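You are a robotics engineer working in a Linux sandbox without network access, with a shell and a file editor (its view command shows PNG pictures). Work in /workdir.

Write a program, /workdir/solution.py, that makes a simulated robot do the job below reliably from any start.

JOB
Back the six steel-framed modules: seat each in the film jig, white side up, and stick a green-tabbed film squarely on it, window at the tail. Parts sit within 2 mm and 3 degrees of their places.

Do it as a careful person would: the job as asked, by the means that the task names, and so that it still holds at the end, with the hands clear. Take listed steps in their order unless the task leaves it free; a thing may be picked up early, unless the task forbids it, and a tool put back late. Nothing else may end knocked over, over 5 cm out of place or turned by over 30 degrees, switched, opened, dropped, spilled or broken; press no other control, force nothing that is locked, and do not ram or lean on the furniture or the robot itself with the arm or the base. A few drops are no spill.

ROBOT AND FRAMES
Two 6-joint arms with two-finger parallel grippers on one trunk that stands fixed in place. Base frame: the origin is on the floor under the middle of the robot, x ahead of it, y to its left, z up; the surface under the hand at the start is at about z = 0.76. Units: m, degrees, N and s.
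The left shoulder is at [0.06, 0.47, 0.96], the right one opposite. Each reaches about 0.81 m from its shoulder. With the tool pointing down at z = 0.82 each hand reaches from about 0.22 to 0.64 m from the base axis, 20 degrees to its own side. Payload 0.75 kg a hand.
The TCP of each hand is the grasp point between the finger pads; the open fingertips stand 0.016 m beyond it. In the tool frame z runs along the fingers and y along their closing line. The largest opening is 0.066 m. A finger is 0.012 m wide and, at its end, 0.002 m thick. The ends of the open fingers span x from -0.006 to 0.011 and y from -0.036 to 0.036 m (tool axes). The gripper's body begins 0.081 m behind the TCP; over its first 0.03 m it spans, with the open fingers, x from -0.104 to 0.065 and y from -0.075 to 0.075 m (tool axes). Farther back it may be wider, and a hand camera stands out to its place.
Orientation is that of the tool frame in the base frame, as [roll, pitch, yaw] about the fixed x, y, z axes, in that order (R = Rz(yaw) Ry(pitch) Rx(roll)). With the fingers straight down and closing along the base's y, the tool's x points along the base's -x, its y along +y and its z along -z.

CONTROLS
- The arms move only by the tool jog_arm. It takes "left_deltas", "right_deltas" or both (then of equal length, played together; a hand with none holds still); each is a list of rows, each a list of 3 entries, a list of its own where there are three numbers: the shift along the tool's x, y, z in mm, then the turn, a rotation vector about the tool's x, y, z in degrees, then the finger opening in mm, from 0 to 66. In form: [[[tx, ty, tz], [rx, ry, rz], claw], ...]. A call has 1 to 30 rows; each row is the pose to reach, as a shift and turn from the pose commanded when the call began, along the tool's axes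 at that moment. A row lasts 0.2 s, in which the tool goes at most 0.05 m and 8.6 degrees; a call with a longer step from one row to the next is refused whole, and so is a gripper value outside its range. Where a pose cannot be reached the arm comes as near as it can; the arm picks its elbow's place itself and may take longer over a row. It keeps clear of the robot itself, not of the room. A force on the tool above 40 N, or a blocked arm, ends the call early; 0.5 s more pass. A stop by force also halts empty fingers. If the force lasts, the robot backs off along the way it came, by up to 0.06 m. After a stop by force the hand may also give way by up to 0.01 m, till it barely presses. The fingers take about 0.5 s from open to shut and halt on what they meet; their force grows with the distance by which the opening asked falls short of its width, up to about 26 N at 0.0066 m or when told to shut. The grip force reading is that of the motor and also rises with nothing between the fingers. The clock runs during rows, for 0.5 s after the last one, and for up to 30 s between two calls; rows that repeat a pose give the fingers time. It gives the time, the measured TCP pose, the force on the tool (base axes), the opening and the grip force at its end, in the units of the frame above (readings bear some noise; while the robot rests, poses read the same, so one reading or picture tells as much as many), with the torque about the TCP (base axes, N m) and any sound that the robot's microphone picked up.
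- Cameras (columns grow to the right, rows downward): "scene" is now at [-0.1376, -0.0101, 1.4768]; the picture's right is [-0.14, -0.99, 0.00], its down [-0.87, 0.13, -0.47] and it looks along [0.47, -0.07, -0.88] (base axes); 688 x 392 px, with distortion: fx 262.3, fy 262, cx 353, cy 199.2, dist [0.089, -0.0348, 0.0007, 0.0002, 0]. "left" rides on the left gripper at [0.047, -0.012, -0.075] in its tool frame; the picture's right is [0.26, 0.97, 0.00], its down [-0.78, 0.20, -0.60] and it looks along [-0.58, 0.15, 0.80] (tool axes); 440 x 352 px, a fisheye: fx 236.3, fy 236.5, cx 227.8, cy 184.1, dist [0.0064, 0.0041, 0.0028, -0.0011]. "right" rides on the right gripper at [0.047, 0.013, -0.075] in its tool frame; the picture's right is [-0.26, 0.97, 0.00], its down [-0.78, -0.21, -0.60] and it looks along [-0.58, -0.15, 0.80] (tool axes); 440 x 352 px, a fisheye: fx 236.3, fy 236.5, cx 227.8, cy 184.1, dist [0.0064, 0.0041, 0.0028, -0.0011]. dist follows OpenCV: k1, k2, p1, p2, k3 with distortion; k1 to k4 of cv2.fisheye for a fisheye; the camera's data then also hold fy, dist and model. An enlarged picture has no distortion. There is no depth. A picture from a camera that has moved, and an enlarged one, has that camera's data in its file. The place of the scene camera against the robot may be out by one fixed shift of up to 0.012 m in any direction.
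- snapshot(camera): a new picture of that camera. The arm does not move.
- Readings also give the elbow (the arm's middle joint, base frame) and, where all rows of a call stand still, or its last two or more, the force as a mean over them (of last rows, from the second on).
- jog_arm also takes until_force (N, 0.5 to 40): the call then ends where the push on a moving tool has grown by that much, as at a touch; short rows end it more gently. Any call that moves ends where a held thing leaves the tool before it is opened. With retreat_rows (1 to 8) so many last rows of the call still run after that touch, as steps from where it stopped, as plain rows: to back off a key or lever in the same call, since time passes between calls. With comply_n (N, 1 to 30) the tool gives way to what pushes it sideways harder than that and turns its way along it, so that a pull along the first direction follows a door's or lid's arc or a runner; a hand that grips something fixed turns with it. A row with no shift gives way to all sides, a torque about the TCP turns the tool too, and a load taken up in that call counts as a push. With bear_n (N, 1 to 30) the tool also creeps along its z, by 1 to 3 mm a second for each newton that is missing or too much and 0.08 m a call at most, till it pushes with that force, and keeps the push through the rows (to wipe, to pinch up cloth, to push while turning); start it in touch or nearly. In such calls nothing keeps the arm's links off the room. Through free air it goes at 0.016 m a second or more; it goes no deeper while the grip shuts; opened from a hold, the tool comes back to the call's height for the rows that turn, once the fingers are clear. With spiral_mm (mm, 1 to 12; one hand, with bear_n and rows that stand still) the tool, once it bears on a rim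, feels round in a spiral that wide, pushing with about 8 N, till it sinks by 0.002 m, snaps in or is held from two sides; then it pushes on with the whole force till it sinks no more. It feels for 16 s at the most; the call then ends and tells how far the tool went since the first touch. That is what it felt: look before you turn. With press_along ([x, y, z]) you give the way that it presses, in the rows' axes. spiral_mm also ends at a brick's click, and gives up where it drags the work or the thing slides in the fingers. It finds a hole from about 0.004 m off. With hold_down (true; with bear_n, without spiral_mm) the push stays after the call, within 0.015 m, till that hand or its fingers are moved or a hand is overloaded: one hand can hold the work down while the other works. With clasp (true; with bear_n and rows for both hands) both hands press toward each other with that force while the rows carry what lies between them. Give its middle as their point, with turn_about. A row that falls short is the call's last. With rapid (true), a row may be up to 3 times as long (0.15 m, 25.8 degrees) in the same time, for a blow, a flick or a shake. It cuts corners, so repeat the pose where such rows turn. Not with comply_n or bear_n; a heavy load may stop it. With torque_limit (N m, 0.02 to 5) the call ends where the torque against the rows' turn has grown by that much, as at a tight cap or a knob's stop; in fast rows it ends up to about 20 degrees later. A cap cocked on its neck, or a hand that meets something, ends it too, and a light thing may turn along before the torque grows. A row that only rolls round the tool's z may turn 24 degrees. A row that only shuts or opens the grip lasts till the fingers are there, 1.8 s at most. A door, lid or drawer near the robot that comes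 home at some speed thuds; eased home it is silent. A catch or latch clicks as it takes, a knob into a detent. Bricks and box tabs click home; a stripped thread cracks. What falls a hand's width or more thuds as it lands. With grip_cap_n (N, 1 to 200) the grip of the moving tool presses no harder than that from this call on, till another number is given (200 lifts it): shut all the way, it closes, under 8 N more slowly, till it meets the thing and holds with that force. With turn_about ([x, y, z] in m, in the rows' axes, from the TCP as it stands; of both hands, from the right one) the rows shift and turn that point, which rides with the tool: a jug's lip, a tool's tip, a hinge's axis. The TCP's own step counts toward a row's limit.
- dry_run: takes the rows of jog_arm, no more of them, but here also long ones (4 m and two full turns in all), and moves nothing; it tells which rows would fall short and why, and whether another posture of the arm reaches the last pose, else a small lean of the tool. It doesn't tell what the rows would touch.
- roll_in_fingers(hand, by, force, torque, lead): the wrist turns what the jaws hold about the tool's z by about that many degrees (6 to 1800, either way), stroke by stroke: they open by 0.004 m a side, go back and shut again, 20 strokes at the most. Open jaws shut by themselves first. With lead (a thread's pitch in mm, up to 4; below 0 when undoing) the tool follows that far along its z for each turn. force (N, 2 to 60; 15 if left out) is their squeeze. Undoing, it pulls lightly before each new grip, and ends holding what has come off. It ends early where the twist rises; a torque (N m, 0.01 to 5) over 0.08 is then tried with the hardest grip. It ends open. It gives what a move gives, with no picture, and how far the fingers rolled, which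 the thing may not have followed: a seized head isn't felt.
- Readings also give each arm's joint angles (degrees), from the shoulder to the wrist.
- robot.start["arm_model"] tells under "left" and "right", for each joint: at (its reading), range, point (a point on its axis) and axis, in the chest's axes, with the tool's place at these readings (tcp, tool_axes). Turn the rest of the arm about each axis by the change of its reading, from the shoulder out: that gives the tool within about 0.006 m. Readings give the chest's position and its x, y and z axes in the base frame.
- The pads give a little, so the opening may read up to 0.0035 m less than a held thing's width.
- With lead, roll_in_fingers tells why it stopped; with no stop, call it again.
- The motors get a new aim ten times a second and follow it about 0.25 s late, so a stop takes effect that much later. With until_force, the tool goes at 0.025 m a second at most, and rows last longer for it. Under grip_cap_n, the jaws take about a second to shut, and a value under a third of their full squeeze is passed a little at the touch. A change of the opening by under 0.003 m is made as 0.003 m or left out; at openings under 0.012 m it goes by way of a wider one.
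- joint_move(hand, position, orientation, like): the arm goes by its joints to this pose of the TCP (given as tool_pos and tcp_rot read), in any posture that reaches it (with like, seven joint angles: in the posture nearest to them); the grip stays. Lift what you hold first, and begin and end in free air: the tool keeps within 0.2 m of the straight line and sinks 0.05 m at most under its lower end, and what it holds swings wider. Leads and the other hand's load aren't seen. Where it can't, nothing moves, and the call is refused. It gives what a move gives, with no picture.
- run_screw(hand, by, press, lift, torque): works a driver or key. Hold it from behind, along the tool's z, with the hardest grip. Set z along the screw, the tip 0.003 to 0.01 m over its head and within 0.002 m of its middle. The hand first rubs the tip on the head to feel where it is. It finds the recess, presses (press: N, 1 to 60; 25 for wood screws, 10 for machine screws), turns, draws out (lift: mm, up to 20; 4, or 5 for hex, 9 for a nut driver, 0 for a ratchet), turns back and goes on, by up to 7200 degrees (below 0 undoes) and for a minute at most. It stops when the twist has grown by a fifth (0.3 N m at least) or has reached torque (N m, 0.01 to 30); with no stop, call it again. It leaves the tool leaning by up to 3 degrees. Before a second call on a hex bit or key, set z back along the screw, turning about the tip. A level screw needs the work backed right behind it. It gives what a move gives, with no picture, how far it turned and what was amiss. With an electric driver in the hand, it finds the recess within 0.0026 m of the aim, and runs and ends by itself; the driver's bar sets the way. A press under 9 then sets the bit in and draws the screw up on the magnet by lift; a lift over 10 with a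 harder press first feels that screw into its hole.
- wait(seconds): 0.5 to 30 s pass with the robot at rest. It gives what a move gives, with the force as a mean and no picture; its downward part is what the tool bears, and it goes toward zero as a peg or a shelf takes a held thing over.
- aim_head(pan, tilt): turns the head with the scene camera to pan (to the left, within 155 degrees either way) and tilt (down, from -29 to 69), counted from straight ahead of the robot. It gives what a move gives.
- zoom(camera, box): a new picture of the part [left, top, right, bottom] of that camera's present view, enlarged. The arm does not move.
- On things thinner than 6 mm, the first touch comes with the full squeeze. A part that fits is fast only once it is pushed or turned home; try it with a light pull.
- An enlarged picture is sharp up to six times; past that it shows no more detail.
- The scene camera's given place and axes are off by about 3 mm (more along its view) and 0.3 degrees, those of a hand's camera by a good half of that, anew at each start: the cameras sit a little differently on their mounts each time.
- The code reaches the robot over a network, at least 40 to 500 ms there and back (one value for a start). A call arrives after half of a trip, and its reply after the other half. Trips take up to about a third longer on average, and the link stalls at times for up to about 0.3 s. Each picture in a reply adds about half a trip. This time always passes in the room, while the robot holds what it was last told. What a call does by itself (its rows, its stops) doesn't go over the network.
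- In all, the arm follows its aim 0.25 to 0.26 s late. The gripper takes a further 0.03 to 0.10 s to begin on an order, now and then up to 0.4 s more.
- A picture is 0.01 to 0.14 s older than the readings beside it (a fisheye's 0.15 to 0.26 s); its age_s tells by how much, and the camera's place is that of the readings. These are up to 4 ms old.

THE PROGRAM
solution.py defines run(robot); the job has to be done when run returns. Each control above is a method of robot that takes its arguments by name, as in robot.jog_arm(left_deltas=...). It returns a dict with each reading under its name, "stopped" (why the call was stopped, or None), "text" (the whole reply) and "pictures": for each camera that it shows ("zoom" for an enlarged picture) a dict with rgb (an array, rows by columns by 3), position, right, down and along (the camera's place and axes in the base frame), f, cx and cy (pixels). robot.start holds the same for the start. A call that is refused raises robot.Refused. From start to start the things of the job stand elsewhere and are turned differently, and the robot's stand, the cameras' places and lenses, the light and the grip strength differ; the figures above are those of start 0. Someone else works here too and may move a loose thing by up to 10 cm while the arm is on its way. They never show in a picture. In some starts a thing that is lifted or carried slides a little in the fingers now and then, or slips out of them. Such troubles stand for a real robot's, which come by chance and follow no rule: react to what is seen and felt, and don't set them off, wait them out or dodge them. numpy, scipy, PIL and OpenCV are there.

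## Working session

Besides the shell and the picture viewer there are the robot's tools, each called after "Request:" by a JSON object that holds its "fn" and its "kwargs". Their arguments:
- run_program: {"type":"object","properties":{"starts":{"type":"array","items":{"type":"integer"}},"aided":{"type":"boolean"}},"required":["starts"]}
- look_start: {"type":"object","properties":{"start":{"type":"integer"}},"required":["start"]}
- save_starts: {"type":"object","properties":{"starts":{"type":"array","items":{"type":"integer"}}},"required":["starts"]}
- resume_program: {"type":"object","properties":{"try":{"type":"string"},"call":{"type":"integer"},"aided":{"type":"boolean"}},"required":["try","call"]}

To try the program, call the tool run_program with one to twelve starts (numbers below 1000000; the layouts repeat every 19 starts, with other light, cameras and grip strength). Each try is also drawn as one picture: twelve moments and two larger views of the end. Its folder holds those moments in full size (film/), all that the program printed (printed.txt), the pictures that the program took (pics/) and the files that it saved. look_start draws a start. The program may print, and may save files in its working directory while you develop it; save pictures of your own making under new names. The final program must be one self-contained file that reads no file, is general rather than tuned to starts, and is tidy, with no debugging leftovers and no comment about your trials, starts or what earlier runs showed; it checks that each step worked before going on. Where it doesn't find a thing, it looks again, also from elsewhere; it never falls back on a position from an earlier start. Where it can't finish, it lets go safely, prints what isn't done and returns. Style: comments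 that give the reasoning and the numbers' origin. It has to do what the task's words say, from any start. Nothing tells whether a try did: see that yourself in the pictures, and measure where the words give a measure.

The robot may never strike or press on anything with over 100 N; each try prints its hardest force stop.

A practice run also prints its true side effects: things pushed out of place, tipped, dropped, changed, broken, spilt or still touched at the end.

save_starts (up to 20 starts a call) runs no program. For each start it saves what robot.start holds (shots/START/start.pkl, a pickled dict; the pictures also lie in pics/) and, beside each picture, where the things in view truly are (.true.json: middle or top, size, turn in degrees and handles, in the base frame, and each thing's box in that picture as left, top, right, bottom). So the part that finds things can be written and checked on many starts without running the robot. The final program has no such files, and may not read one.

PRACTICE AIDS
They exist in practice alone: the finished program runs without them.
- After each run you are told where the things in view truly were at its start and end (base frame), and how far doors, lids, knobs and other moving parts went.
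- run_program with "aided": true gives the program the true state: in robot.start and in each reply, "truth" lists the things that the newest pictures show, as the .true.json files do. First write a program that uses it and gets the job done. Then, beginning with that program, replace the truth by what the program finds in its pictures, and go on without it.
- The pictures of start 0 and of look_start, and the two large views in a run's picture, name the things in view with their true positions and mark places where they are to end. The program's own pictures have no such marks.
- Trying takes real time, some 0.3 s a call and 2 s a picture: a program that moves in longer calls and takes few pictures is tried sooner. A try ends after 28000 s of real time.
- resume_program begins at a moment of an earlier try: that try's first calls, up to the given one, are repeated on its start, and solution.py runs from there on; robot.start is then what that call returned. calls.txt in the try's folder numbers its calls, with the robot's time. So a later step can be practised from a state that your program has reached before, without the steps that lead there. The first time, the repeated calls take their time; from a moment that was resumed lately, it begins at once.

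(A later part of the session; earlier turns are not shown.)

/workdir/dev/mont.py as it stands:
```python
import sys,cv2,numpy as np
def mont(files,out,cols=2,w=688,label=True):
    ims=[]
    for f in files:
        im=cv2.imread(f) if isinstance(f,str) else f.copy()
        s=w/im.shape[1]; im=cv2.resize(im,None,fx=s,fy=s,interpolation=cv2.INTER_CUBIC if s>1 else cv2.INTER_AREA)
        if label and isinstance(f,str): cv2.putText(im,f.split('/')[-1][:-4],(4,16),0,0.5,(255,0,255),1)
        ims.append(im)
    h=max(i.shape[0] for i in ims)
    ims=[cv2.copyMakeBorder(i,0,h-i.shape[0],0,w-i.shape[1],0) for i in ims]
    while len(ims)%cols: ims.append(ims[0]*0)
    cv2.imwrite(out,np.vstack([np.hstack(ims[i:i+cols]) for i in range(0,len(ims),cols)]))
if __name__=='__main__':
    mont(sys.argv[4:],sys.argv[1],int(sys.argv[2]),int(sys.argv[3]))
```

```bash
cd /workdir && cat src/7_hand.py src/8_job.py
```

```text
# ---------------------------------------------------------------- handling the parts

class Hand(Arm):
    """An arm at work on the bench. Each approach ends with looks from close by, so that the
    last centimetres are measured from the thing itself and the arm's errors drop out."""

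    # So many pixels of the jig's outline, four posts or so, fix the hand's place on their own.
    ENOUGH = 300

    def __init__(self, robot, side, planner):
        super().__init__(robot, side)
        self.planner, self.bench = planner, planner.bench
        # Before its own shoulder, a hand is out of the other's way and hides nothing of the job.
        self.home = pose((0.3, np.sign(self.linkage.shoulder[1]) * 0.45, 1.03)) @ DOWN
        self.parked = self.calibrated = False
        # The part in the fingers, and its pose in the tool's axes.
        self.part = self.held = None

    def _read(self, reply):
        super()._read(reply)
        if "left the tool" in (reply.get("stopped") or ""):
            self.part = self.held = None

    def go(self, goal):
        """Travels clear of all things, with what the fingers hold."""
        heights = self.bench.heights(self.bench.others(self.part))
        points = finger_points((self.opening, self.claw))
        if self.part:
            points = np.vstack([points, apply(self.held, self.part.kind.points)])
        self.parked = False
        self.travel(goal, lambda tools: heights.lack_on_way(tools, points))

    def rise(self, height_mm):
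        self.line(raised(self.pose, height_mm * MM))

    def park(self):
        if not self.parked:
            if self.command is not None:
                self.go(self.deviation.true(self.linkage.angles(self.home)))
            self.set_command(self.home)
            self.parked = True

    def view_of(self, *poses):
        """A picture of parts at these poses and of 15 mm round them, the fingers marked."""
        view = self.look(np.vstack([apply(T, ring(52, 42) * MM) for T in poses]))
        self.hide_fingers(view)
        return view

    def prepare(self):
        """Over the jig, whose pale plate sets off the black fingers, the camera's mount is
        measured and the arm's deviation, up to 3 cm, is seen for the first time."""
        self.claw = FULL_OPENING
        for height in (50, 70, 90):
            points = apply(self.bench.jig, np.array(grid((-75, 0), (-50, 50), height, 25)) * MM)
            self.go(self.planner.best_pointing([self], points, MODULE.fingers)[1])
            view = self.look(apply(self.bench.jig, np.array(rectangle(*PLATE)) * MM))
            self.calibrated = self.calibrate(view)
            self.hide_fingers(view)
            if self.sight_jig(view, 32) > self.ENOUGH and self.calibrated:
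                return
        raise Trouble(f"the {self.side} hand's camera does not find the jig and the fingers")

    def sight_jig(self, view, reach_mm):
        """Corrects the arm's deviation by the jig, as far as the parts leave it in sight.
        Gives the length of outline that was used."""
        jig, hidden = self.bench.jig, view.hidden.copy()
        for part in self.bench.parts:
            if apart(part.pose, jig) < 0.25:
                for solid in part.kind.solids:
                    view.hide(apply(part.pose, solid))
        doubt = self.expect(jig, spread(0.1, 0.05))
        start = view.search(JIG, shifts(jig, reach_mm * MM, 2 * MM), doubt)
        fit = max((view.fit(JIG, T, jig, doubt) for T in (jig, start)), key=lambda fit: fit.length)
        view.hidden = hidden
        # A short piece of outline may fit in a wrong place; it counts only if it fits well.
        if fit.share < 0.35 or (fit.length < self.ENOUGH and (fit.share < 0.6 or fit.length < 60)):
            return 0
        self.orient(view, fit, jig, spread(0.1, 0.05))
        if self.part:
            self.part.pose = self.pose @ self.held
        return fit.length

    def sight_nest(self, seat, tool):
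        """Goes to this pose over a seat, with the deviation there known. At the jig's far rim
        the camera looks mostly past it, so the hand then backs off till the nest is in sight."""
        back = -tool[:3, 0] * (1, 1, 0) / norm(tool[:2, 0])
        for away in (0, 45 * MM, 90 * MM):
            self.go(pose(away * back) @ tool)
            view = self.view_of(seat, pose(away * back) @ seat)
            if self.part:
                self.sight_held(view)
            if self.sight_jig(view, 10) > self.ENOUGH:
                break
        else:
            raise Trouble("the jig is not in sight")
        if away:
            self.go(tool)

    def sight(self, view, part, learn=False):
        """Measures a part that lies within 14 mm of its supposed pose. The first sight of it
        also corrects the arm's deviation, unless the part seems to have been moved."""
        shape, known = part.kind.shape, spread(3, (2, 2, 1))
        doubt = self.expect(part.pose, known)
        start = view.search(shape, shifts(part.pose, 14 * MM, 2 * MM, (-8, -4, 0, 4, 8)),
                            spread(1.5, 2))
        fit = max((view.fit(shape, T, part.pose, 4 * doubt) for T in (part.pose, start)),
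                  key=lambda fit: fit.share)
        if fit.share < 0.4 or view.match(shape, fit.pose[None])[0] < 0.3:
            raise Trouble(f"a {part.kind.name} is not where it was seen")
        moved = twist_between(part.pose, fit.pose)
        likely = moved @ inverse(doubt) @ moved < 25
        part.pose = self.orient(view, fit, part.pose, known) if learn and likely else fit.pose

    def sight_held(self, view):
        """Measures the part in the fingers: it can slide between them and swing about their
        closing line, and hardly do else."""
        kind, expected = self.part.kind, self.pose @ self.held
        carry = adjoint(inverse(self.held) @ pose(TIP))
        play = carry @ spread((3, 1, 3), (3, 6, 1.5)) @ carry.T
        fit = max((view.fit(kind.shape, T, expected, play)
                   for T in (expected, view.search(kind.shape, expected[None], play))),
                  key=lambda fit: fit.share)
        if abs(self.opening - kind.width) > 4 or fit.share < 0.35:
            raise Trouble(f"the {kind.name} is not in the fingers as it should be")
        self.part.pose, self.held = fit.pose, inverse(self.pose) @ fit.pose

    def usable(self, part, tools, costs, allowance):
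        """The cheapest of these poses of the tool, raised clear of things, or None."""
        heights, fingers = self.bench.heights(self.bench.others(part)), part.kind.fingers
        costs = costs + self.planner.tool_costs(self, tools, heights, fingers, allowance)
        tool = tools[costs.argmin()]
        return raised(tool, heights.lack(tool, fingers)) if costs.min() < np.inf else None

    def pick(self, start, grasp):
        """Takes the part, and tells whether it did; seen from close by, the grasp may not suit."""
        part, kind = start.part, start.part.kind
        self.claw = kind.opening
        # Backed off like this, the camera has the whole part in sight past the fingers.
        self.go(raised(start.held @ grasp @ pose((0, 0, -20 * MM)), 28 * MM))
        for first in (True, False):
            self.sight(self.view_of(part.pose), part, learn=first)
            tool = self.usable(part, (part.pose @ start.lean @ grasp)[None], 0, kind.slack + MM)
            if tool is None:
                self.rise(20)
                return False
            # From here the fingertips are still 6 mm over a film's tab.
            self.settle(pose(19 * MM * part.pose[:3, 2]) @ tool)
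        self.descend(tool)
        self.part, self.held = part, inverse(self.pose) @ part.pose @ start.lean
        part.nest, part.pressed = None, False
        self.grip(kind.squeeze)
        if start.slide is not None:
            self.settle(pose(start.slide) @ self.pose, touching=True)
        self.lift()
        self.sight_held(self.view_of(self.pose @ self.held))
        return True

    def descend(self, tool):
        """A hand that stays 3 mm high has met a post; aiming anew takes it off sideways."""
        for _ in range(3):
            self.line(tool, touching=True)
            if self.miss(tool)[2] < 3 * MM:
                break

    def lift(self):
        """A trial of 12 mm pulls with some 15 N at most. What does not come is let go again."""
        down = self.pose
        self.line(raised(down, 12 * MM), touching=True)
        if self.miss(down)[2] < 4.5 * MM:
            name = self.part.kind.name
            self.lower_and_open(down)
            raise Trouble(f"a {name} is held fast")
        self.rise(15)

    def release_pose(self, place):
        """Where the tool lets go of the part, as it now sits in the fingers."""
        leans = [(np.eye(4), 0)] + (LEANS[self.part.kind] if place.nest is not None else [])
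        leans, costs = map(np.array, zip(*leans))
        tool = self.usable(self.part, place.pose @ leans @ inverse(self.held), costs,
                           Planner.DROP + 2 * MM)
        if tool is None:
            raise Trouble(f"the {self.part.kind.name} can't be put down as it is held")
        return tool

    def put(self, place):
        """Puts the part down, and tells whether it lies as it should. One that is only put
        aside may lie anyhow, since it is measured again when it is taken."""
        over = raised(self.release_pose(place), 35 * MM)
        if place.nest is None:
            self.go(over)
        else:
            self.sight_nest(place.pose, over)
        # From 13 mm up a part is still 6 mm over the posts, whose lead-ins take 2.5 mm of error.
        self.settle(raised(self.release_pose(place), 13 * MM))
        view = self.view_of(place.pose, self.pose @ self.held)
        self.sight_held(view)
        self.sight_jig(view, 4)
        self.settle(raised(self.release_pose(place), 13 * MM))
        part = self.part
        self.lower_and_open(raised(self.release_pose(place), -1 * MM))
        part.pose = place.pose
        seated = self.check(part, place.pose)
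        if place.nest is None or place.level != KINDS.index(part.kind):
            return True
        part.nest = place.nest if seated else None
        return seated

    def put_aside(self, origin):
        """Puts what the fingers hold down on the nearest free spot, or else where it came from."""
        kind = self.part.kind
        spots = [origin] + [T for T in self.bench.spots[kind]
                            if set(self.bench.overlapping(kind, T)) <= {self.part}]
        tools = np.array(spots) @ inverse(self.held)
        costs = apart(tools, self.pose) / 0.03 + norm(twist_between(self.pose, tools)[:, 3:]) / 0.3
        tool = self.usable(self.part, tools, costs + 10 * (np.arange(len(spots)) == 0), Planner.DROP)
        tool = raised(tools[0], 3 * MM) if tool is None else tool
        self.go(raised(tool, 25 * MM))
        self.lower_and_open(tool)

    def lower_and_open(self, tool):
        self.descend(tool)
        self.grip(self.part.kind.opening)
        self.part = self.held = None
        self.line(raised(self.pose, 12 * MM), touching=True)
        self.rise(25)

    def check(self, part, T):
        """Whether the part lies at T, by well under the 2 mm and 3 degrees that the job allows."""
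        view = self.view_of(T)
        self.sight_jig(view, 4)
        self.sight(view, part)
        miss = twist_between(T, part.pose)
        return (norm(miss[:2]) < 1.7 * MM and abs(miss[2]) < 1.5 * MM
                and norm(miss[3:5]) < 2 * DEG and abs(miss[5]) < 1.5 * DEG)

    def press_on(self, film, tool):
        """Presses the film on with shut fingers, in the middle, where the pedestal backs it."""
        seat = self.bench.seat(film.nest)
        self.claw = 0
        self.sight_nest(seat, raised(tool, 30 * MM))
        self.settle(raised(tool, 5 * MM))
        self.line(raised(tool, -6 * MM), touching=True)
        self.press(10)
        self.claw = FILM.opening
        self.rise(35)
        film.pressed = self.check(film, seat)
        if not film.pressed:
            film.nest = None


# ---------------------------------------------------------------- the job

class Job:
    # The job takes 12 to 20 hops and 6 presses; the rest is for what slips or is moved.
    MOST_STEPS, MOST_SURVEYS = 70, 20

    def __init__(self, robot):
        self.robot, self.bench, self.overview = robot, Bench(), Overview(robot)
        self.planner = Planner(self.bench)
        self.hands = self.planner.arms = [Hand(robot, side, self.planner)
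                                          for side in ("left", "right")]
        self.steps, self.working, self.origin, self.tools = 0, None, None, []

    def run(self):
        self.park()
        if not self.overview.find_jig():
            print("Not done: the jig was not found, so no module is backed.")
            return
        self.bench.set_jig(self.overview.jig, self.overview.tall)
        for _ in range(self.MOST_SURVEYS):
            try:
                self.survey()
                if not self.undone() or not self.work():
                    break
            except (Trouble, self.robot.Refused) as trouble:
                print(f"{trouble}; looking again")
                self.recover()
        self.park()
        print("Not done: " + ", ".join(self.undone()) if self.undone()
              else "All six modules are seated and backed.")

    def undone(self):
        lacks = ["has no module", "has no film"]
        return [f"nest {nest + 1} {lacks[level]}" for nest, level in enumerate(self.bench.levels())
                if level < 2] + [f"the film in nest {film.nest + 1} is not pressed on"
                                 for film in self.unpressed()]

    def unpressed(self):
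        return [film for film in self.bench.seated(FILM) if not film.pressed]

    def park(self, but=None):
        for hand in self.hands:
            if hand is not but:
                hand.park()

    def use(self, hand):
        """Only one hand is over the bench at a time."""
        self.park(but=hand)
        self.working = hand
        return hand

    def survey(self):
        """Finds the parts anew with the head's camera. What was seated has to be seen in its seat
        again. A hidden module stays, unless its pedestal shows or it is found to lie askew."""
        self.park()
        bench = self.bench
        liner = self.overview.find_liner() if bench.liner is None else None
        if liner is not None:
            bench.set_liner(liner)
        view = self.overview.look_at_jig(bench.jig)
        sure = [film for film in bench.seated(FILM) if lies_at(view, FILM, bench.seat(film.nest))]
        backed, hidden = [film.nest for film in sure], []
        for module in bench.seated(MODULE):
            seat = bench.seat(module.nest)
            if module.nest in backed or lies_at(view, MODULE, seat):
                sure.append(module)
            elif view.share("orange", apply(seat, ring(24, 12, -3) * MM)) < 0.2:
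                hidden.append(module)

        def with_hidden(parts):
            return parts + [module for module in hidden if not any(
                part.kind is MODULE and norm(part.tab - module.tab) < 12 * MM for part in parts)]

        parts, views = self.overview.find_parts(
            sure, lambda parts: len(with_hidden(parts)) >= 2 * len(NESTS))
        bench.parts = with_hidden(parts)
        bench.note_pads(views)

    def work(self):
        """Goes on as long as there is something to do, and tells whether there was."""
        for hand in self.hands:
            if not hand.calibrated:
                self.use(hand).prepare()
        before = self.steps
        while self.steps < self.MOST_STEPS and self.step():
            self.steps += 1
        return self.steps > before

    def step(self):
        for film in self.unpressed():
            middle = apply(self.bench.seat(film.nest), [(-1 * MM, 0, 5 * MM)])
            hand, tool = self.planner.best_pointing(self.hands, middle, finger_points((0,)))
            self.tools = [tool]
            self.use(hand).press_on(film, tool)
            return True
        hop = self.planner.next_hop()
        if hop is not None:
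            self.move(*hop)
        return hop is not None

    def move(self, start, place):
        _, hand, grasp = self.planner.best_grasp(start, place)
        self.origin, self.tools = start.held, [start.held @ grasp, place.held @ grasp]
        if not (self.use(hand).pick(start, grasp) and hand.put(place)):
            self.planner.failures += self.tools

    def recover(self):
        """Puts down what the hand holds, and lifts the hand clear."""
        hand = self.working
        if hand is None or hand.parked:
            return
        self.planner.failures += self.tools
        try:
            hand.rise(30)
            if hand.part:
                hand.put_aside(self.origin)
        except (Trouble, self.robot.Refused):
            hand.grip(FULL_OPENING)
            hand.part = hand.held = None
            hand.rise(30)


def run(robot):
    Job(robot).run()
```

```bash
cd /workdir && cat dev/hooks.py dev/s.sh dev/ed.py dev/t3.py; ls dev runs; ls runs/027* | head -40
```

```text
# ---- DEV ONLY
import pickle, time, traceback
np.set_printoptions(linewidth=220,precision=1,suppress=True)
def tw(t): return np.r_[t[:3]*1000,t[3:]/DEG]
def pp(T): return np.r_[T[:3,3]*1000,Rotation.from_matrix(T[:3,:3]).as_euler('xyz',degrees=True)]
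LOG=open('log.txt','w'); NOW=[0.0]; N=[0]; TRUTH={}
def log(*a):
    print(f'{NOW[0]:6.1f}',*a,file=LOG,flush=True)
def draw(view,items,scale=2):
    im=cv2.resize(np.clip(view.rgb,0,255).astype(np.uint8)[:,:,::-1],None,fx=scale,fy=scale,interpolation=cv2.INTER_CUBIC)
    h=cv2.resize(view.hidden,None,fx=scale,fy=scale,interpolation=cv2.INTER_NEAREST)>0; im[h,0]=np.minimum(im[h,0].astype(int)+40,255)
    for shape,T in items:
        i,px,n,sp=view._silhouette(shape,T)
        if len(i)==0: continue
        d,ok=view._edges(px,apply(T,shape.points[i])[:,2],n,shape.colour[i],2.5)
        for u,o,dd in zip(px,ok,d): cv2.circle(im,tuple(np.round((u+.5)*scale-.5).astype(int)),1 if scale>1 else 0,((0,255,0) if abs(dd)<1 else (0,255,255)) if o else (255,0,255),-1)
    return im
def save(v,items,name):
    N[0]+=1; cv2.imwrite(f'o{N[0]:03d}_{name}.jpg',draw(v,items),[cv2.IMWRITE_JPEG_QUALITY,80]); return f'o{N[0]:03d}'
def wrap(cls,name):
    def deco(f):
        old=getattr(cls,name); setattr(cls,name,lambda self,*a,**k: f(old,self,*a,**k))
    return deco
FITS=[]; TOUCH=[False]
@wrap(Arm,'press')
def _(old,self,n):
    TOUCH[0]=True; old(self,n); TOUCH[0]=False
_lies=lies_at
def lies_at(view,kind,T):
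    FITS.clear(); r=_lies(view,kind,T); sh,f=bestfit(); log('     lies',kind.name,r,'%.2f m%.2f'%(f.share,view.match(sh,f.pose[None])[0]),tw(twist_between(T,f.pose))); return r
@wrap(View,'fit')
def _(old,self,shape,*a,**k):
    r=old(self,shape,*a,**k); FITS.append((shape,r)); return r
def bestfit(key='share'):
    shape,f=max(FITS,key=lambda x:getattr(x[1],key)); return shape,f
@wrap(Arm,'_read')
def _(old,self,reply):
    old(self,reply); NOW[0]=reply['time_s']
@wrap(Arm,'_jog')
def _(old,self,commands):
    q0,c0=self.angles,self.command
    try:
        old(self,commands)
        with open('jogs.pkl','ab') as f: pickle.dump((self.side,q0,c0,np.array(commands),self.angles,self.part.kind.name if self.part else None,self.lags.copy(),TOUCH[0],list(self.reply[self.side+'_force']),NOW[0]),f)
    except Trouble:
        log('   STOP',self.reply['stopped'],'DRY',DRY[0][:300]); raise
    if 'reach' in self.reply['text']: log('   REACH',[l for l in self.reply['text'].split('\n') if 'reach' in l])
    snd=[v for k,v in self.reply.items() if 'sound' in k or 'heard' in k]
    if snd and snd[0]: log('   sound',snd)
@wrap(Arm,'line')
def _(old,self,goal,touching=False):
    TOUCH[0]=touching; old(self,goal,touching); TOUCH[0]=False; m=(apply(self.pose,TIP)-apply(goal,TIP))*1000
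    log('      line','T' if touching else ' ',m,'turn %.1f'%(norm(twist_between(goal,self.pose)[3:])/DEG),'F',np.array(self.reply[self.side+'_force']))
@wrap(Arm,'travel')
def _(old,self,goal,lack):
    old(self,goal,lack); log('      travel',self.side,pp(goal),(apply(self.pose,TIP)-apply(goal,TIP))*1000,'q',self.angles/DEG)
@wrap(Arm,'grip')
def _(old,self,claw):
    old(self,claw); log('      grip',claw,'%.1f'%self.opening,self.reply[self.side+'_grip_force'],'F',np.array(self.reply[self.side+'_force']))
@wrap(Arm,'calibrate')
def _(old,self,view):
    FITS.clear(); r=old(self,view); sh,f=bestfit(); log('   calibrate',self.side,'%.2f'%f.share,tw(twist_between(self.given_mount,self.mount)),save(view,[(sh,self.pose)],'cal')); return r
@wrap(Hand,'sight_jig')
def _(old,self,view,reach):
    FITS.clear(); P=self.pose; r=old(self,view,reach); sh,f=bestfit('length')
    log('    jig',r>0,'%.2f %d'%(f.share,f.length),'tip moved',(apply(self.pose,TIP)-apply(P,TIP))*1000,tw(twist_between(P,self.pose))[3:],
        save(view,[(JIG,self.bench.jig if r else f.pose)]+([(self.part.kind.shape,self.part.pose)] if self.part else []),'jig')); return r
@wrap(Hand,'sight')
def _(old,self,view,part,learn=False):
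    FITS.clear(); P=self.pose; cam=view.camera; T=part.pose
    try: old(self,view,part,learn)
    finally:
        sh,f=bestfit(); Q=view.camera@inverse(cam)@f.pose
        log('    sight',part.kind.name,'%.2f %d m%.2f'%(f.share,f.length,view.match(sh,Q[None])[0]),'off',tw(twist_between(T,f.pose)),'now',pp(Q),'tip moved',(apply(self.pose,TIP)-apply(P,TIP))*1000,save(view,[(sh,Q)],'see'))
@wrap(Hand,'sight_held')
def _(old,self,view):
    FITS.clear(); G=self.held
    try: old(self,view)
    finally:
        sh,f=bestfit(); log('    held','%.2f %d m%.2f'%(f.share,f.length,view.match(sh,f.pose[None])[0]),'w %.1f'%self.opening,self.reply[self.side+'_grip_force'],'slip',tw(twist_between(self.pose@G,f.pose)),save(view,[(sh,f.pose)],'held') if f.share<0.55 or norm(twist_between(self.pose@G,f.pose)[:3])>.002 else '')
@wrap(Hand,'check')
def _(old,self,part,T):
    r=old(self,part,T); log('  CHECK',r,tw(twist_between(T,part.pose))); return r
@wrap(Hand,'pick')
def _(old,self,start,grasp):
    log(' pick',self.side,start.part.kind.name,pp(start.held),'tilt %.0f x %.0f'%(np.degrees(np.arcsin(grasp[2,0])),apply(grasp,TIP)[0]*1000),'' if start.slide is None else 'slide %s'%(start.slide[:2]*1000),'lean' if start.leaning else ''); r=old(self,start,grasp)
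    if not r: log('  PICK GIVEN UP')
    return r
@wrap(Hand,'put')
def _(old,self,place):
    log(' put',place.nest,place.level,pp(place.held)); return old(self,place)
@wrap(Hand,'press_on')
def _(old,self,film,tool):
    log(' press',self.side,film.nest,pp(tool)); return old(self,film,tool)
@wrap(Job,'survey')
def _(old,self):
    t=time.process_time(); old(self); log('SURVEY',len(self.bench.parts),self.bench.levels(),'spots',[len(s) for s in self.bench.spots.values()],'cpu %.1f'%(time.process_time()-t),'jig',pp(self.bench.jig),'tall',[p*1000 for p in self.overview.tall])
    for p in self.bench.loose(): log('     ',p.kind.name,pp(p.pose))
@wrap(Overview,'find_liner')
def _(old,self):
    FITS.clear(); r=old(self); sh,f=bestfit(); log('LINER',r is not None,'%.2f'%f.share,pp(inverse(self.jig)@f.pose)); return r
@wrap(Overview,'find_parts')
def _(old,self,known,enough):
    parts,views=old(self,known,enough)
    for v in views[:4]: save(v,[(p.kind.shape,p.pose) for p in parts],'survey')
    return parts,views
@wrap(Job,'recover')
def _(old,self):
    log('TROUBLE',traceback.format_exc().strip().split('\n')[-1]); old(self)
@wrap(Job,'step')
def _(old,self):
    if self.steps>=STEPS: return False
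    return old(self)
_run=run
DRY=['']
class Spy:
    def __init__(s,r): s.r=r
    def __getattr__(s,n): return getattr(s.r,n)
    def dry_run(s,**k):
        r=s.r.dry_run(**k); DRY[0]=r['text']; return r
def run(robot):
    robot=Spy(robot); Job.MOST_SURVEYS=6
    try: _run(robot)
    finally: log('END cpu %.0f'%time.process_time())
#!/bin/bash
# compact story of a run
python3 - "$@" <<'P'
import sys,re
for run in sys.argv[1:]:
    out=[]
    for l in open(f'/workdir/runs/{run}/log.txt'):
        w=l.replace('[',' ').replace(']',' ').split()
        if len(w)<2: continue
        t=int(float(w[0]))
        if w[1]=='pick': out.append(f"\n{t} {w[2][0].upper()}{w[3][0]}({float(w[4]):.0f},{float(w[5]):.0f},{float(w[6]):.0f})t{w[11]}"+(f"x{w[13]}" if w[3]=='module' else '')+(' slide' if 'slide' in l else '')+(' lean' if 'lean' in l else ''))
        elif w[1]=='put': out.append(f">{w[2]}"+('b' if w[2]!='None' and w[3]=='0' and 'f(' in out[-1] else '')+('~' if abs(float(w[7]))+abs(float(w[8]))>1 and w[2]!='None' else ''))
        elif w[1]=='CHECK': out.append('ok' if w[2]=='True' else 'BAD('+','.join(w[3:])+')')
        elif w[1]=='press': out.append('P')
        elif w[1]=='PICK': out.append('GIVEUP')
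        elif w[1]=='TROUBLE': out.append(f'\n{t} !! '+l.split(':',1)[1].strip()[:70])
        elif w[1]=='SURVEY': out.append(f"\n{t} SURVEY {w[2]} {''.join(w[3:9])}")
        elif w[1]=='END': out.append(f'\n{t} END')
    s=' '.join(out)
    s=re.sub(r'ok( P ok)? \n(?=\d+ [LR])',r'ok | ',s)
    print('==',run,s)
P
def sub(f,a,b,n=1):
    s=open(f).read(); assert s.count(a)>=1,(f,a); assert n!=1 or s.count(a)==1,(f,a,s.count(a)); open(f,'w').write(s.replace(a,b))
def between(f,a,b,new):
    s=open(f).read(); i=s.index(a); j=s.index(b,i); open(f,'w').write(s[:i]+new+s[j:])
import sys,time,pickle; sys.path.insert(0,'/workdir/dev')
from lib import *
SH={0:(0,0),1:(0,-.05),2:(.15,0),3:(-.05,.1),4:(.05,.05),10:(.05,.05),15:(.05,.05),5:(.05,0),6:(.05,0),9:(.05,0),7:(.1,.15),8:(0,.1),18:(0,.1),11:(.05,.15),13:(.05,.15),12:(.15,.05),14:(-.05,.05),16:(.05,-.05),17:(0,.05)}
class R: pass
def world(i,err=(0,0)):
    r=R(); r.start=pickle.load(open(f'/workdir/shots/{i}/start.pkl','rb')); arms=[Arm(r,s) for s in('left','right')]
    for a in arms: a.deviation.state[8:10]=err
    dx,dy=SH[i]; J=level((0.41+dx,-0.05+dy,JIG_Z),0); b=Bench(); b.set_jig(J,[np.array([0.582+dx,0.105+dy,0.845])]); b.set_liner(level((0.4183+dx,-0.322+dy,LINER_Z),0))
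    d=json.load(open(f'/workdir/shots/{i}/pics/000_scene.true.json')); d=d if isinstance(d,list) else d['things']
    for t in d:
        if t['name']=='steel-framed module':
            T=level((*t['centre'][:2],0.78),t['yaw']*DEG)@pose((-.010,.006,0)); b.parts.append(Part(MODULE,T)); b.spots[MODULE]+=[T,T@level((0,0,0),np.pi)]
        if t['name']=='green-tabbed film':
            b.parts.append(Part(FILM,level((*t['centre'][:2],t['centre'][2]-.0093),t['yaw']*DEG)))
    return b,arms
def tiltof(kind,g): 
    return round(np.degrees(np.arcsin(-g[2,0])) if False else np.degrees(np.arcsin(g[2,0]))), round(apply(g,TIP)[0]*1000)
if __name__=='__main__':
  err=np.array([float(x) for x in sys.argv[1].split(',')])*MM
  for i in map(int,sys.argv[2:]):
    b,arms=world(i,err); P=Planner(b); P.arms=arms; t=time.time(); out=[]
    for n in range(40):
        hop=P.next_hop()
        if hop is None: break
        start,place=hop; part=start.part; c,arm,g=P.best_grasp(start,place); tag='~%d'%round(tilt_of(start.lean)/DEG) if start.leaning else ''
        if start.slide is not None: tag+='[%d,%d c%d]'%(*(start.slide[:2]*1000),start.cost)
        lack=b.heights(b.others(part)).lack(place.held@g,part.kind.fingers)
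        out.append(f"{tag}{part.kind.name[0]}{'' if part.nest is None else part.nest}>{'s' if place.nest is None else place.nest}{'b' if part.kind is FILM and place.nest is not None and place.level==0 else ''}{'~%d'%round(tilt_of(place.held)/DEG) if place.leaning else ''}{arm.side[0].upper()}{tiltof(part.kind,g)[0]}"+(f"x{tiltof(part.kind,g)[1]}" if part.kind is MODULE else '')+(f"+{lack*1000:.0f}" if lack>.0005 else '')+(f"r{min(arm.room_at(place.held@g),arm.room_at(start.held@g))/DEG:.0f}" if c>5 else ''))
        part.pose=place.pose; part.nest=place.nest if place.nest is not None and place.level==KINDS.index(part.kind) else None
    print(i,len(b.parts),sum(b.levels()),'hops',len(out),f'{time.time()-t:.0f}s',' '.join(out),flush=True)
dev:
base.py
calib_jig.py
calib_part.py
devhead.py
ed.py
exp1.py
exp2.py
exp3.py
exp4.py
exp5.py
exp6.py
exp7.py
exp8.py
exp9.py
expc.py
fake.py
geo.py
hooks.py
jig.pkl
kin.py
lib.py
mont.py
plot.py
s.sh
survey0.pkl
t1.py
t10.py
t2.py
t3.py
t4.py
t5.py
t6.py
t7.py
t8.py
t9.py

runs:
002_start1
003_start0
004_start0
005_start0
006_start0
007_start0
008_start0
009_start0
010_start0
011_start0
012_start0
013_start0
014_start0
017_start0
018_start7
019_start0
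020_start0
021_start0
022_start0
023_start3
024_start3
025_start3
026_start0
026_start3
027_start12
027_start15
027_start2
027_start7
runs/027_start12:
calls.txt
film
film.png
jogs.pkl
log.txt
o001_survey.jpg
o002_survey.jpg
o003_survey.jpg
o004_cal.jpg
o005_jig.jpg
o006_cal.jpg
o007_jig.jpg
o008_see.jpg
o009_see.jpg
o010_jig.jpg
o011_jig.jpg
o012_see.jpg
o013_see.jpg
o014_see.jpg
o015_held.jpg
o016_jig.jpg
o017_jig.jpg
o018_jig.jpg
o019_see.jpg
o020_see.jpg
o021_see.jpg
o022_held.jpg
o023_jig.jpg
o024_jig.jpg
o025_jig.jpg
o026_see.jpg
o027_see.jpg
o028_see.jpg
o029_jig.jpg
o030_jig.jpg
o031_jig.jpg
o032_see.jpg
o033_see.jpg
o034_see.jpg
```

```bash
cd /workdir && cat dev/lib.py; dev/s.sh 027_start2 027_start15 027_start7 | cut -c1-900; dev/s.sh 027_start12 | cut -c1-1200 | head -12; ls runs/027_start2/pics | head -30; ls runs/027_start2/*survey*
```

```text
import glob,json,cv2,numpy as np,pickle
for _f in sorted(glob.glob('/workdir/src/[1-9]_*.py')): exec(compile(open(_f).read(),_f,'exec'))
np.set_printoptions(linewidth=200,precision=2,suppress=True)
def load(f):
    c=json.load(open(f+'.json')); c['rgb']=cv2.imread(f+'.png')[:,:,::-1].copy(); return c
def draw(view,items,scale=2):
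    im=cv2.resize(np.clip(view.rgb,0,255).astype(np.uint8)[:,:,::-1],None,fx=scale,fy=scale,interpolation=cv2.INTER_CUBIC)
    h=cv2.resize(view.hidden,None,fx=scale,fy=scale,interpolation=cv2.INTER_NEAREST)>0; im[h,0]=np.minimum(im[h,0].astype(int)+50,255)
    for shape,T in items:
        i,px,n,sp=view._silhouette(shape,T)
        if len(i)==0: continue
        d,ok=view._edges(px,apply(T,shape.points[i])[:,2],n,shape.colour[i],2.5)
        for u,o,dd in zip(px,ok,d): cv2.circle(im,tuple(np.round((u+.5)*scale-.5).astype(int)),1 if scale>1 else 0,((0,255,0) if abs(dd)<1 else (0,255,255)) if o else (255,0,255),-1)
    return im
def tw(t): return np.r_[t[:3]*1000,t[3:]/DEG]
from mont import mont
def undist(c,box=(100,10,340,250),size=440):
    from geo import proj,camR
    f=315.3; cx,cy=237.6,331.6; R=camR(c)
    u,v=np.meshgrid(np.arange(size),np.arange(size)); P=np.stack([(u-cx)/f,(v-cy)/f,np.ones(u.shape)],-1)@R.T+np.array(c['position'])
    uv=proj(c,P).astype(np.float32); d=dict(c); d.update(rgb=cv2.remap(c['rgb'],uv[...,0],uv[...,1],cv2.INTER_CUBIC),f=f,cx=cx,cy=cy); return d
def loadlog(f):
    out=[]
    with open(f,'rb') as h:
        while True:
            try: out.append(pickle.load(h))
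            except EOFError: return out
== 027_start2 
3 SURVEY 10 (0,0,0,0,0,0) 
54 Lm(503,165,780)t45x8 >1~ BAD(1.5,0.1,-1.5,-2.4,-0.2,0.1) 
110 Rm(513,-55,784)t20x8 >0 ok | 168 Lm(505,248,780)t20x8 >2 ok | 227 Rm(511,33,785)t45x14 >3 ok | 286 Lm(509,333,779)t20x14 >2 ok | 332 Lm(637,330,777)t-10x2 >None ok | 375 Lm(510,333,779)t34x2 >1~ ok | 435 Rf(529,-264,774)t10 >0 ok | 486 Rf(617,-264,774)t20 >3 ok | 537 Rf(528,-327,775)t20 >1 ok | 585 Rf(616,-327,774)t27 >2 ok P ok 
665 SURVEY 10 (2,2,2,2,0,0) 
665 END
== 027_start15 
3 SURVEY 11 (0,0,0,0,0,0) 
47 Lm(398,197,780)t34x8 >4 ok | 85 Lm(522,282,782)t10x2 >5 ok | 129 Lm(525,368,777)t10x2 >1 ok | 186 Rm(411,-8,784)t10x2 >0 ok | 236 Lm(396,280,780)t-0x2 >1 ok | 277 Lm(396,365,780)t10x2 >2 ok | 324 Rf(428,-218,774)t10 >1 ok | 396 Rf(516,-217,775)t45 >5 ok | 474 Rf(516,-280,775)t27 >4 ok | 550 Rf(428,-280,775)t27 >2 ok | 625 Rf(359,-421,769)t10 >0 ok P ok 
681 SURVEY 11 (2,2,2,0,2,2) 
681 END
== 027_start7 
3 SURVEY 12 (0,0,0,0,0,0) 
54 Lm(428,300,781)t10x2 >2 ok | 85 Lm(555,297,779)t-0x2 >1 BAD(-0.9,0.1,-1.2,-1.8,-1.5,-0.) 
125 Lm(560,382,777)t10x2 >5 BAD(-0.6,-0.,-2.6,-1.4,1.5,0.1) 
175 Lm(559,187,782)t27x8 >4 BAD(0.1,-0.1,-2.1,-0.7,2.3,0.4) 
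207 Lm(430,384,781)t-0x2 >5 ok | 249 Lm(559,99,783)t-20x2 >4 ok | 281 Lf(426,-52,776)t20 slide >2 ok | 342 Lm(562,466,777)t10x2 >0 BAD(-1.5,0.3,-0.8,-0.8,-1.9,0.1) 
384 Lm(452,12,784)t27x8 >0 BAD(0.1,0.1,-1.9,-0.4,2.7,0.4) 
418 Lm(454,11,783)t-20x2 >0 
457 !! stopped in row 6 (left hand): the force on the tool passed its limit a 
469 SURVEY 12 (0,0,2,0,1,1) 
469 Lm(456,11,782)t10x2 >0 ok | 519 Lm(457,100,783)t-0x2 >1 ok | 570 Rf(470,-172,774)t10 >None ok | 611 Lf(469,-115,775)t45 >5 ok | 674 Rf(558,-172,774)t34 >1 ok | 750 Rf(558,-236,774)t20 >0 ok | 827 Rf(613,-54,787)t10 slide lean 
856 !! the right hand does not get to its place 
887 SURVEY 12 (2,2,2,0,1,2) 
887 Rf(465,-264,775)t34 >3b ok | 942 Lf(558,11,782)t34 >4 ok | 992 Lm(436,471,777)t-0x2 >None BAD(0.3,2.2,0.8,0.5,-0.3,-0.8) 
1038 Lm(427,298,779)t40x8 >3 BAD(0.5,0.4,-0.9,-4.,-1.7,-0.1) 
1088 Lm(560,12,784)t-30x2 GIVEUP 
1103 Lm(559,11,784)t34x8 GIVEUP 
1121 Lm(560,11,786)t40x8 GIVEUP 
1127 Lm(559,12,784)t34x8 >None BAD(-1.3,-0.3,2.1,0.4,0.1,-0.2) 
1167 Lm(432,384,780)t27x2 >3~ BAD(0.1,-0.2,0.3,2.4,3.6,-0.3) 
1224 SURVEY 12 (2,2,2,0,2,2) 
1224 END
== 027_start12 
4 SURVEY 12 (0,0,0,0,0,0) 
45 Rf(483,-168,776)t-0 slide >None ok | 109 Lm(480,231,780)t40x14 >5 ok | 155 Lm(481,316,779)t45x14 >1 ok | 198 Lm(480,399,781)t-10x2 >2 ok | 259 Rm(510,6,785)t34x8 >0 ok | 330 Lm(610,401,777)t-0x2 >None ok | 370 Lm(480,400,780)t34x8 >1 ok | 433 Rm(510,6,785)t34x8 >3 BAD(1.4,2.5,4.2,8.3,-1.7,0.4) 
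487 Rm(618,-79,789)t-30x8 >3 ok | 533 Rf(616,-203,774)t27 >1b ok | 578 Rf(510,6,782)t27 >None ok | 616 Rf(527,-207,774)t27 >1b ok | 654 Rf(509,6,782)t27 >None ok | 692 Rf(528,-208,774)t27 >1b ok | 728 Rf(510,6,782)t27 >None ok | 769 Rf(527,-207,774)t27 >1b ok | 807 Rf(510,7,782)t27 >None ok | 847 Rf(527,-207,774)t27 >1b ok | 885 Rf(510,6,782)t27 >None BAD(-0.6,1.6,-0.8,-0.6,-0.,-0.) 
924 Rf(527,-206,774)t27 >1b ok | 964 Rf(510,6,782)t27 >None BAD(1.3,1.5,-1.1,-0.8,-0.1,0.) 
1003 Rf(529,-207,774)t27 >1b ok | 1041 Rf(509,6,782)t27 >None ok | 1079 Rf(526,-207,774)t27 >1b ok | 1116 Rf(510,5,782)t27 >None ok | 1155 Rf(527,-208,774)t27 >1b ok | 1195 Rf(510,6,782)t27 >None ok | 1234 Rf(527,-207,774)t27 >1b ok | 1272 Rf(510,6,782)t27 >None ok | 1312 Rf(528,-207,774)t27 >1b ok | 1350 Rf(510,6,782)t27 >None BAD(-2.1,0.6,-1.5,-1.,-0.3,0.) 
1387 Rf(526,-208,773)t27 >1b ok | 1424 Rf(509,5,782)t27 >None ok | 1464 Rf(528,-207,774)t27 >1b ok | 1504 Rf(509,6,782)t27 >None ok | 1544 Rf(526,-207,774)t27 >1b ok | 1581 Rf(511,7,782)t27 >None ok | 1622 Rf(527,-207,774)t27 >1b ok | 1659 Rf(511,6,782)t27 >None ok | 1698 Rf(527,-207,774)t27 >1b ok | 1738 Rf(510,6,782)t27 >None BAD(0.6,1.8,-1.3,-0.8,-0.2,0.3) 
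1777 Rf(528,-206,774)t27 >1b ok | 1816 Rf(509,5,782)t27 >None BAD(-1.2,1.5,-1.2,-0.6,-0.2,0.3) 
1857 Rf(526,-207,774)t27 >1b ok | 1895 Rf(509,6,782)t27 >None BAD(-2.2,1.1,-1.1,-0.8,-0.,0.5) 
1934 Rf(525,-207,774)t27 >1b ok | 1974 Rf(509,5,782)t27 >None BAD(-0.3,1.3,-1.6,-0.9,-0.4,0.1) 
2011 Rf(527,-207,773)t27 >1b ok | 2051 Rf(509,6,782)t27 >None ok | 2090 Rf(528,-207,774)t27 >1b ok | 2128 Rf(511,6,782)t27 >None ok | 2168 Rf(527,-207,774)t27 >1b ok | 2204 Rf(509,5,782)t27 >None BAD(-1.6,0.8,-1.5,-0.8,-0.1,0.3) 
2243 Rf(526,-207,773)t27 >1b ok | 2283 Rf(510,6,782)t27 >None ok | 2322 Rf(527,-207,773)t27 >1b ok | 2360 Rf(509,5,782)t27 >None ok | 2400 Rf(527,-207,774)t27 >1b ok | 2440 Rf(510,6,782)t27 >None BAD(0.1,1.3,-1.7,-0.8,0.,-0.) 
000_left.json
000_left.png
000_right.json
000_right.png
000_scene.json
000_scene.png
004_scene.json
004_scene.png
005_zoom.json
005_zoom.png
006_zoom.json
006_zoom.png
007_zoom.json
007_zoom.png
008_zoom.json
008_zoom.png
009_zoom.json
009_zoom.png
010_zoom.json
010_zoom.png
011_zoom.json
011_zoom.png
012_zoom.json
012_zoom.png
014_zoom.json
014_zoom.png
015_zoom.json
015_zoom.png
016_zoom.json
016_zoom.png
runs/027_start2/o001_survey.jpg
runs/027_start2/o002_survey.jpg
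runs/027_start2/o003_survey.jpg
runs/027_start2/o004_survey.jpg
runs/027_start2/o093_survey.jpg
runs/027_start2/o094_survey.jpg
runs/027_start2/o095_survey.jpg
runs/027_start2/o096_survey.jpg
```

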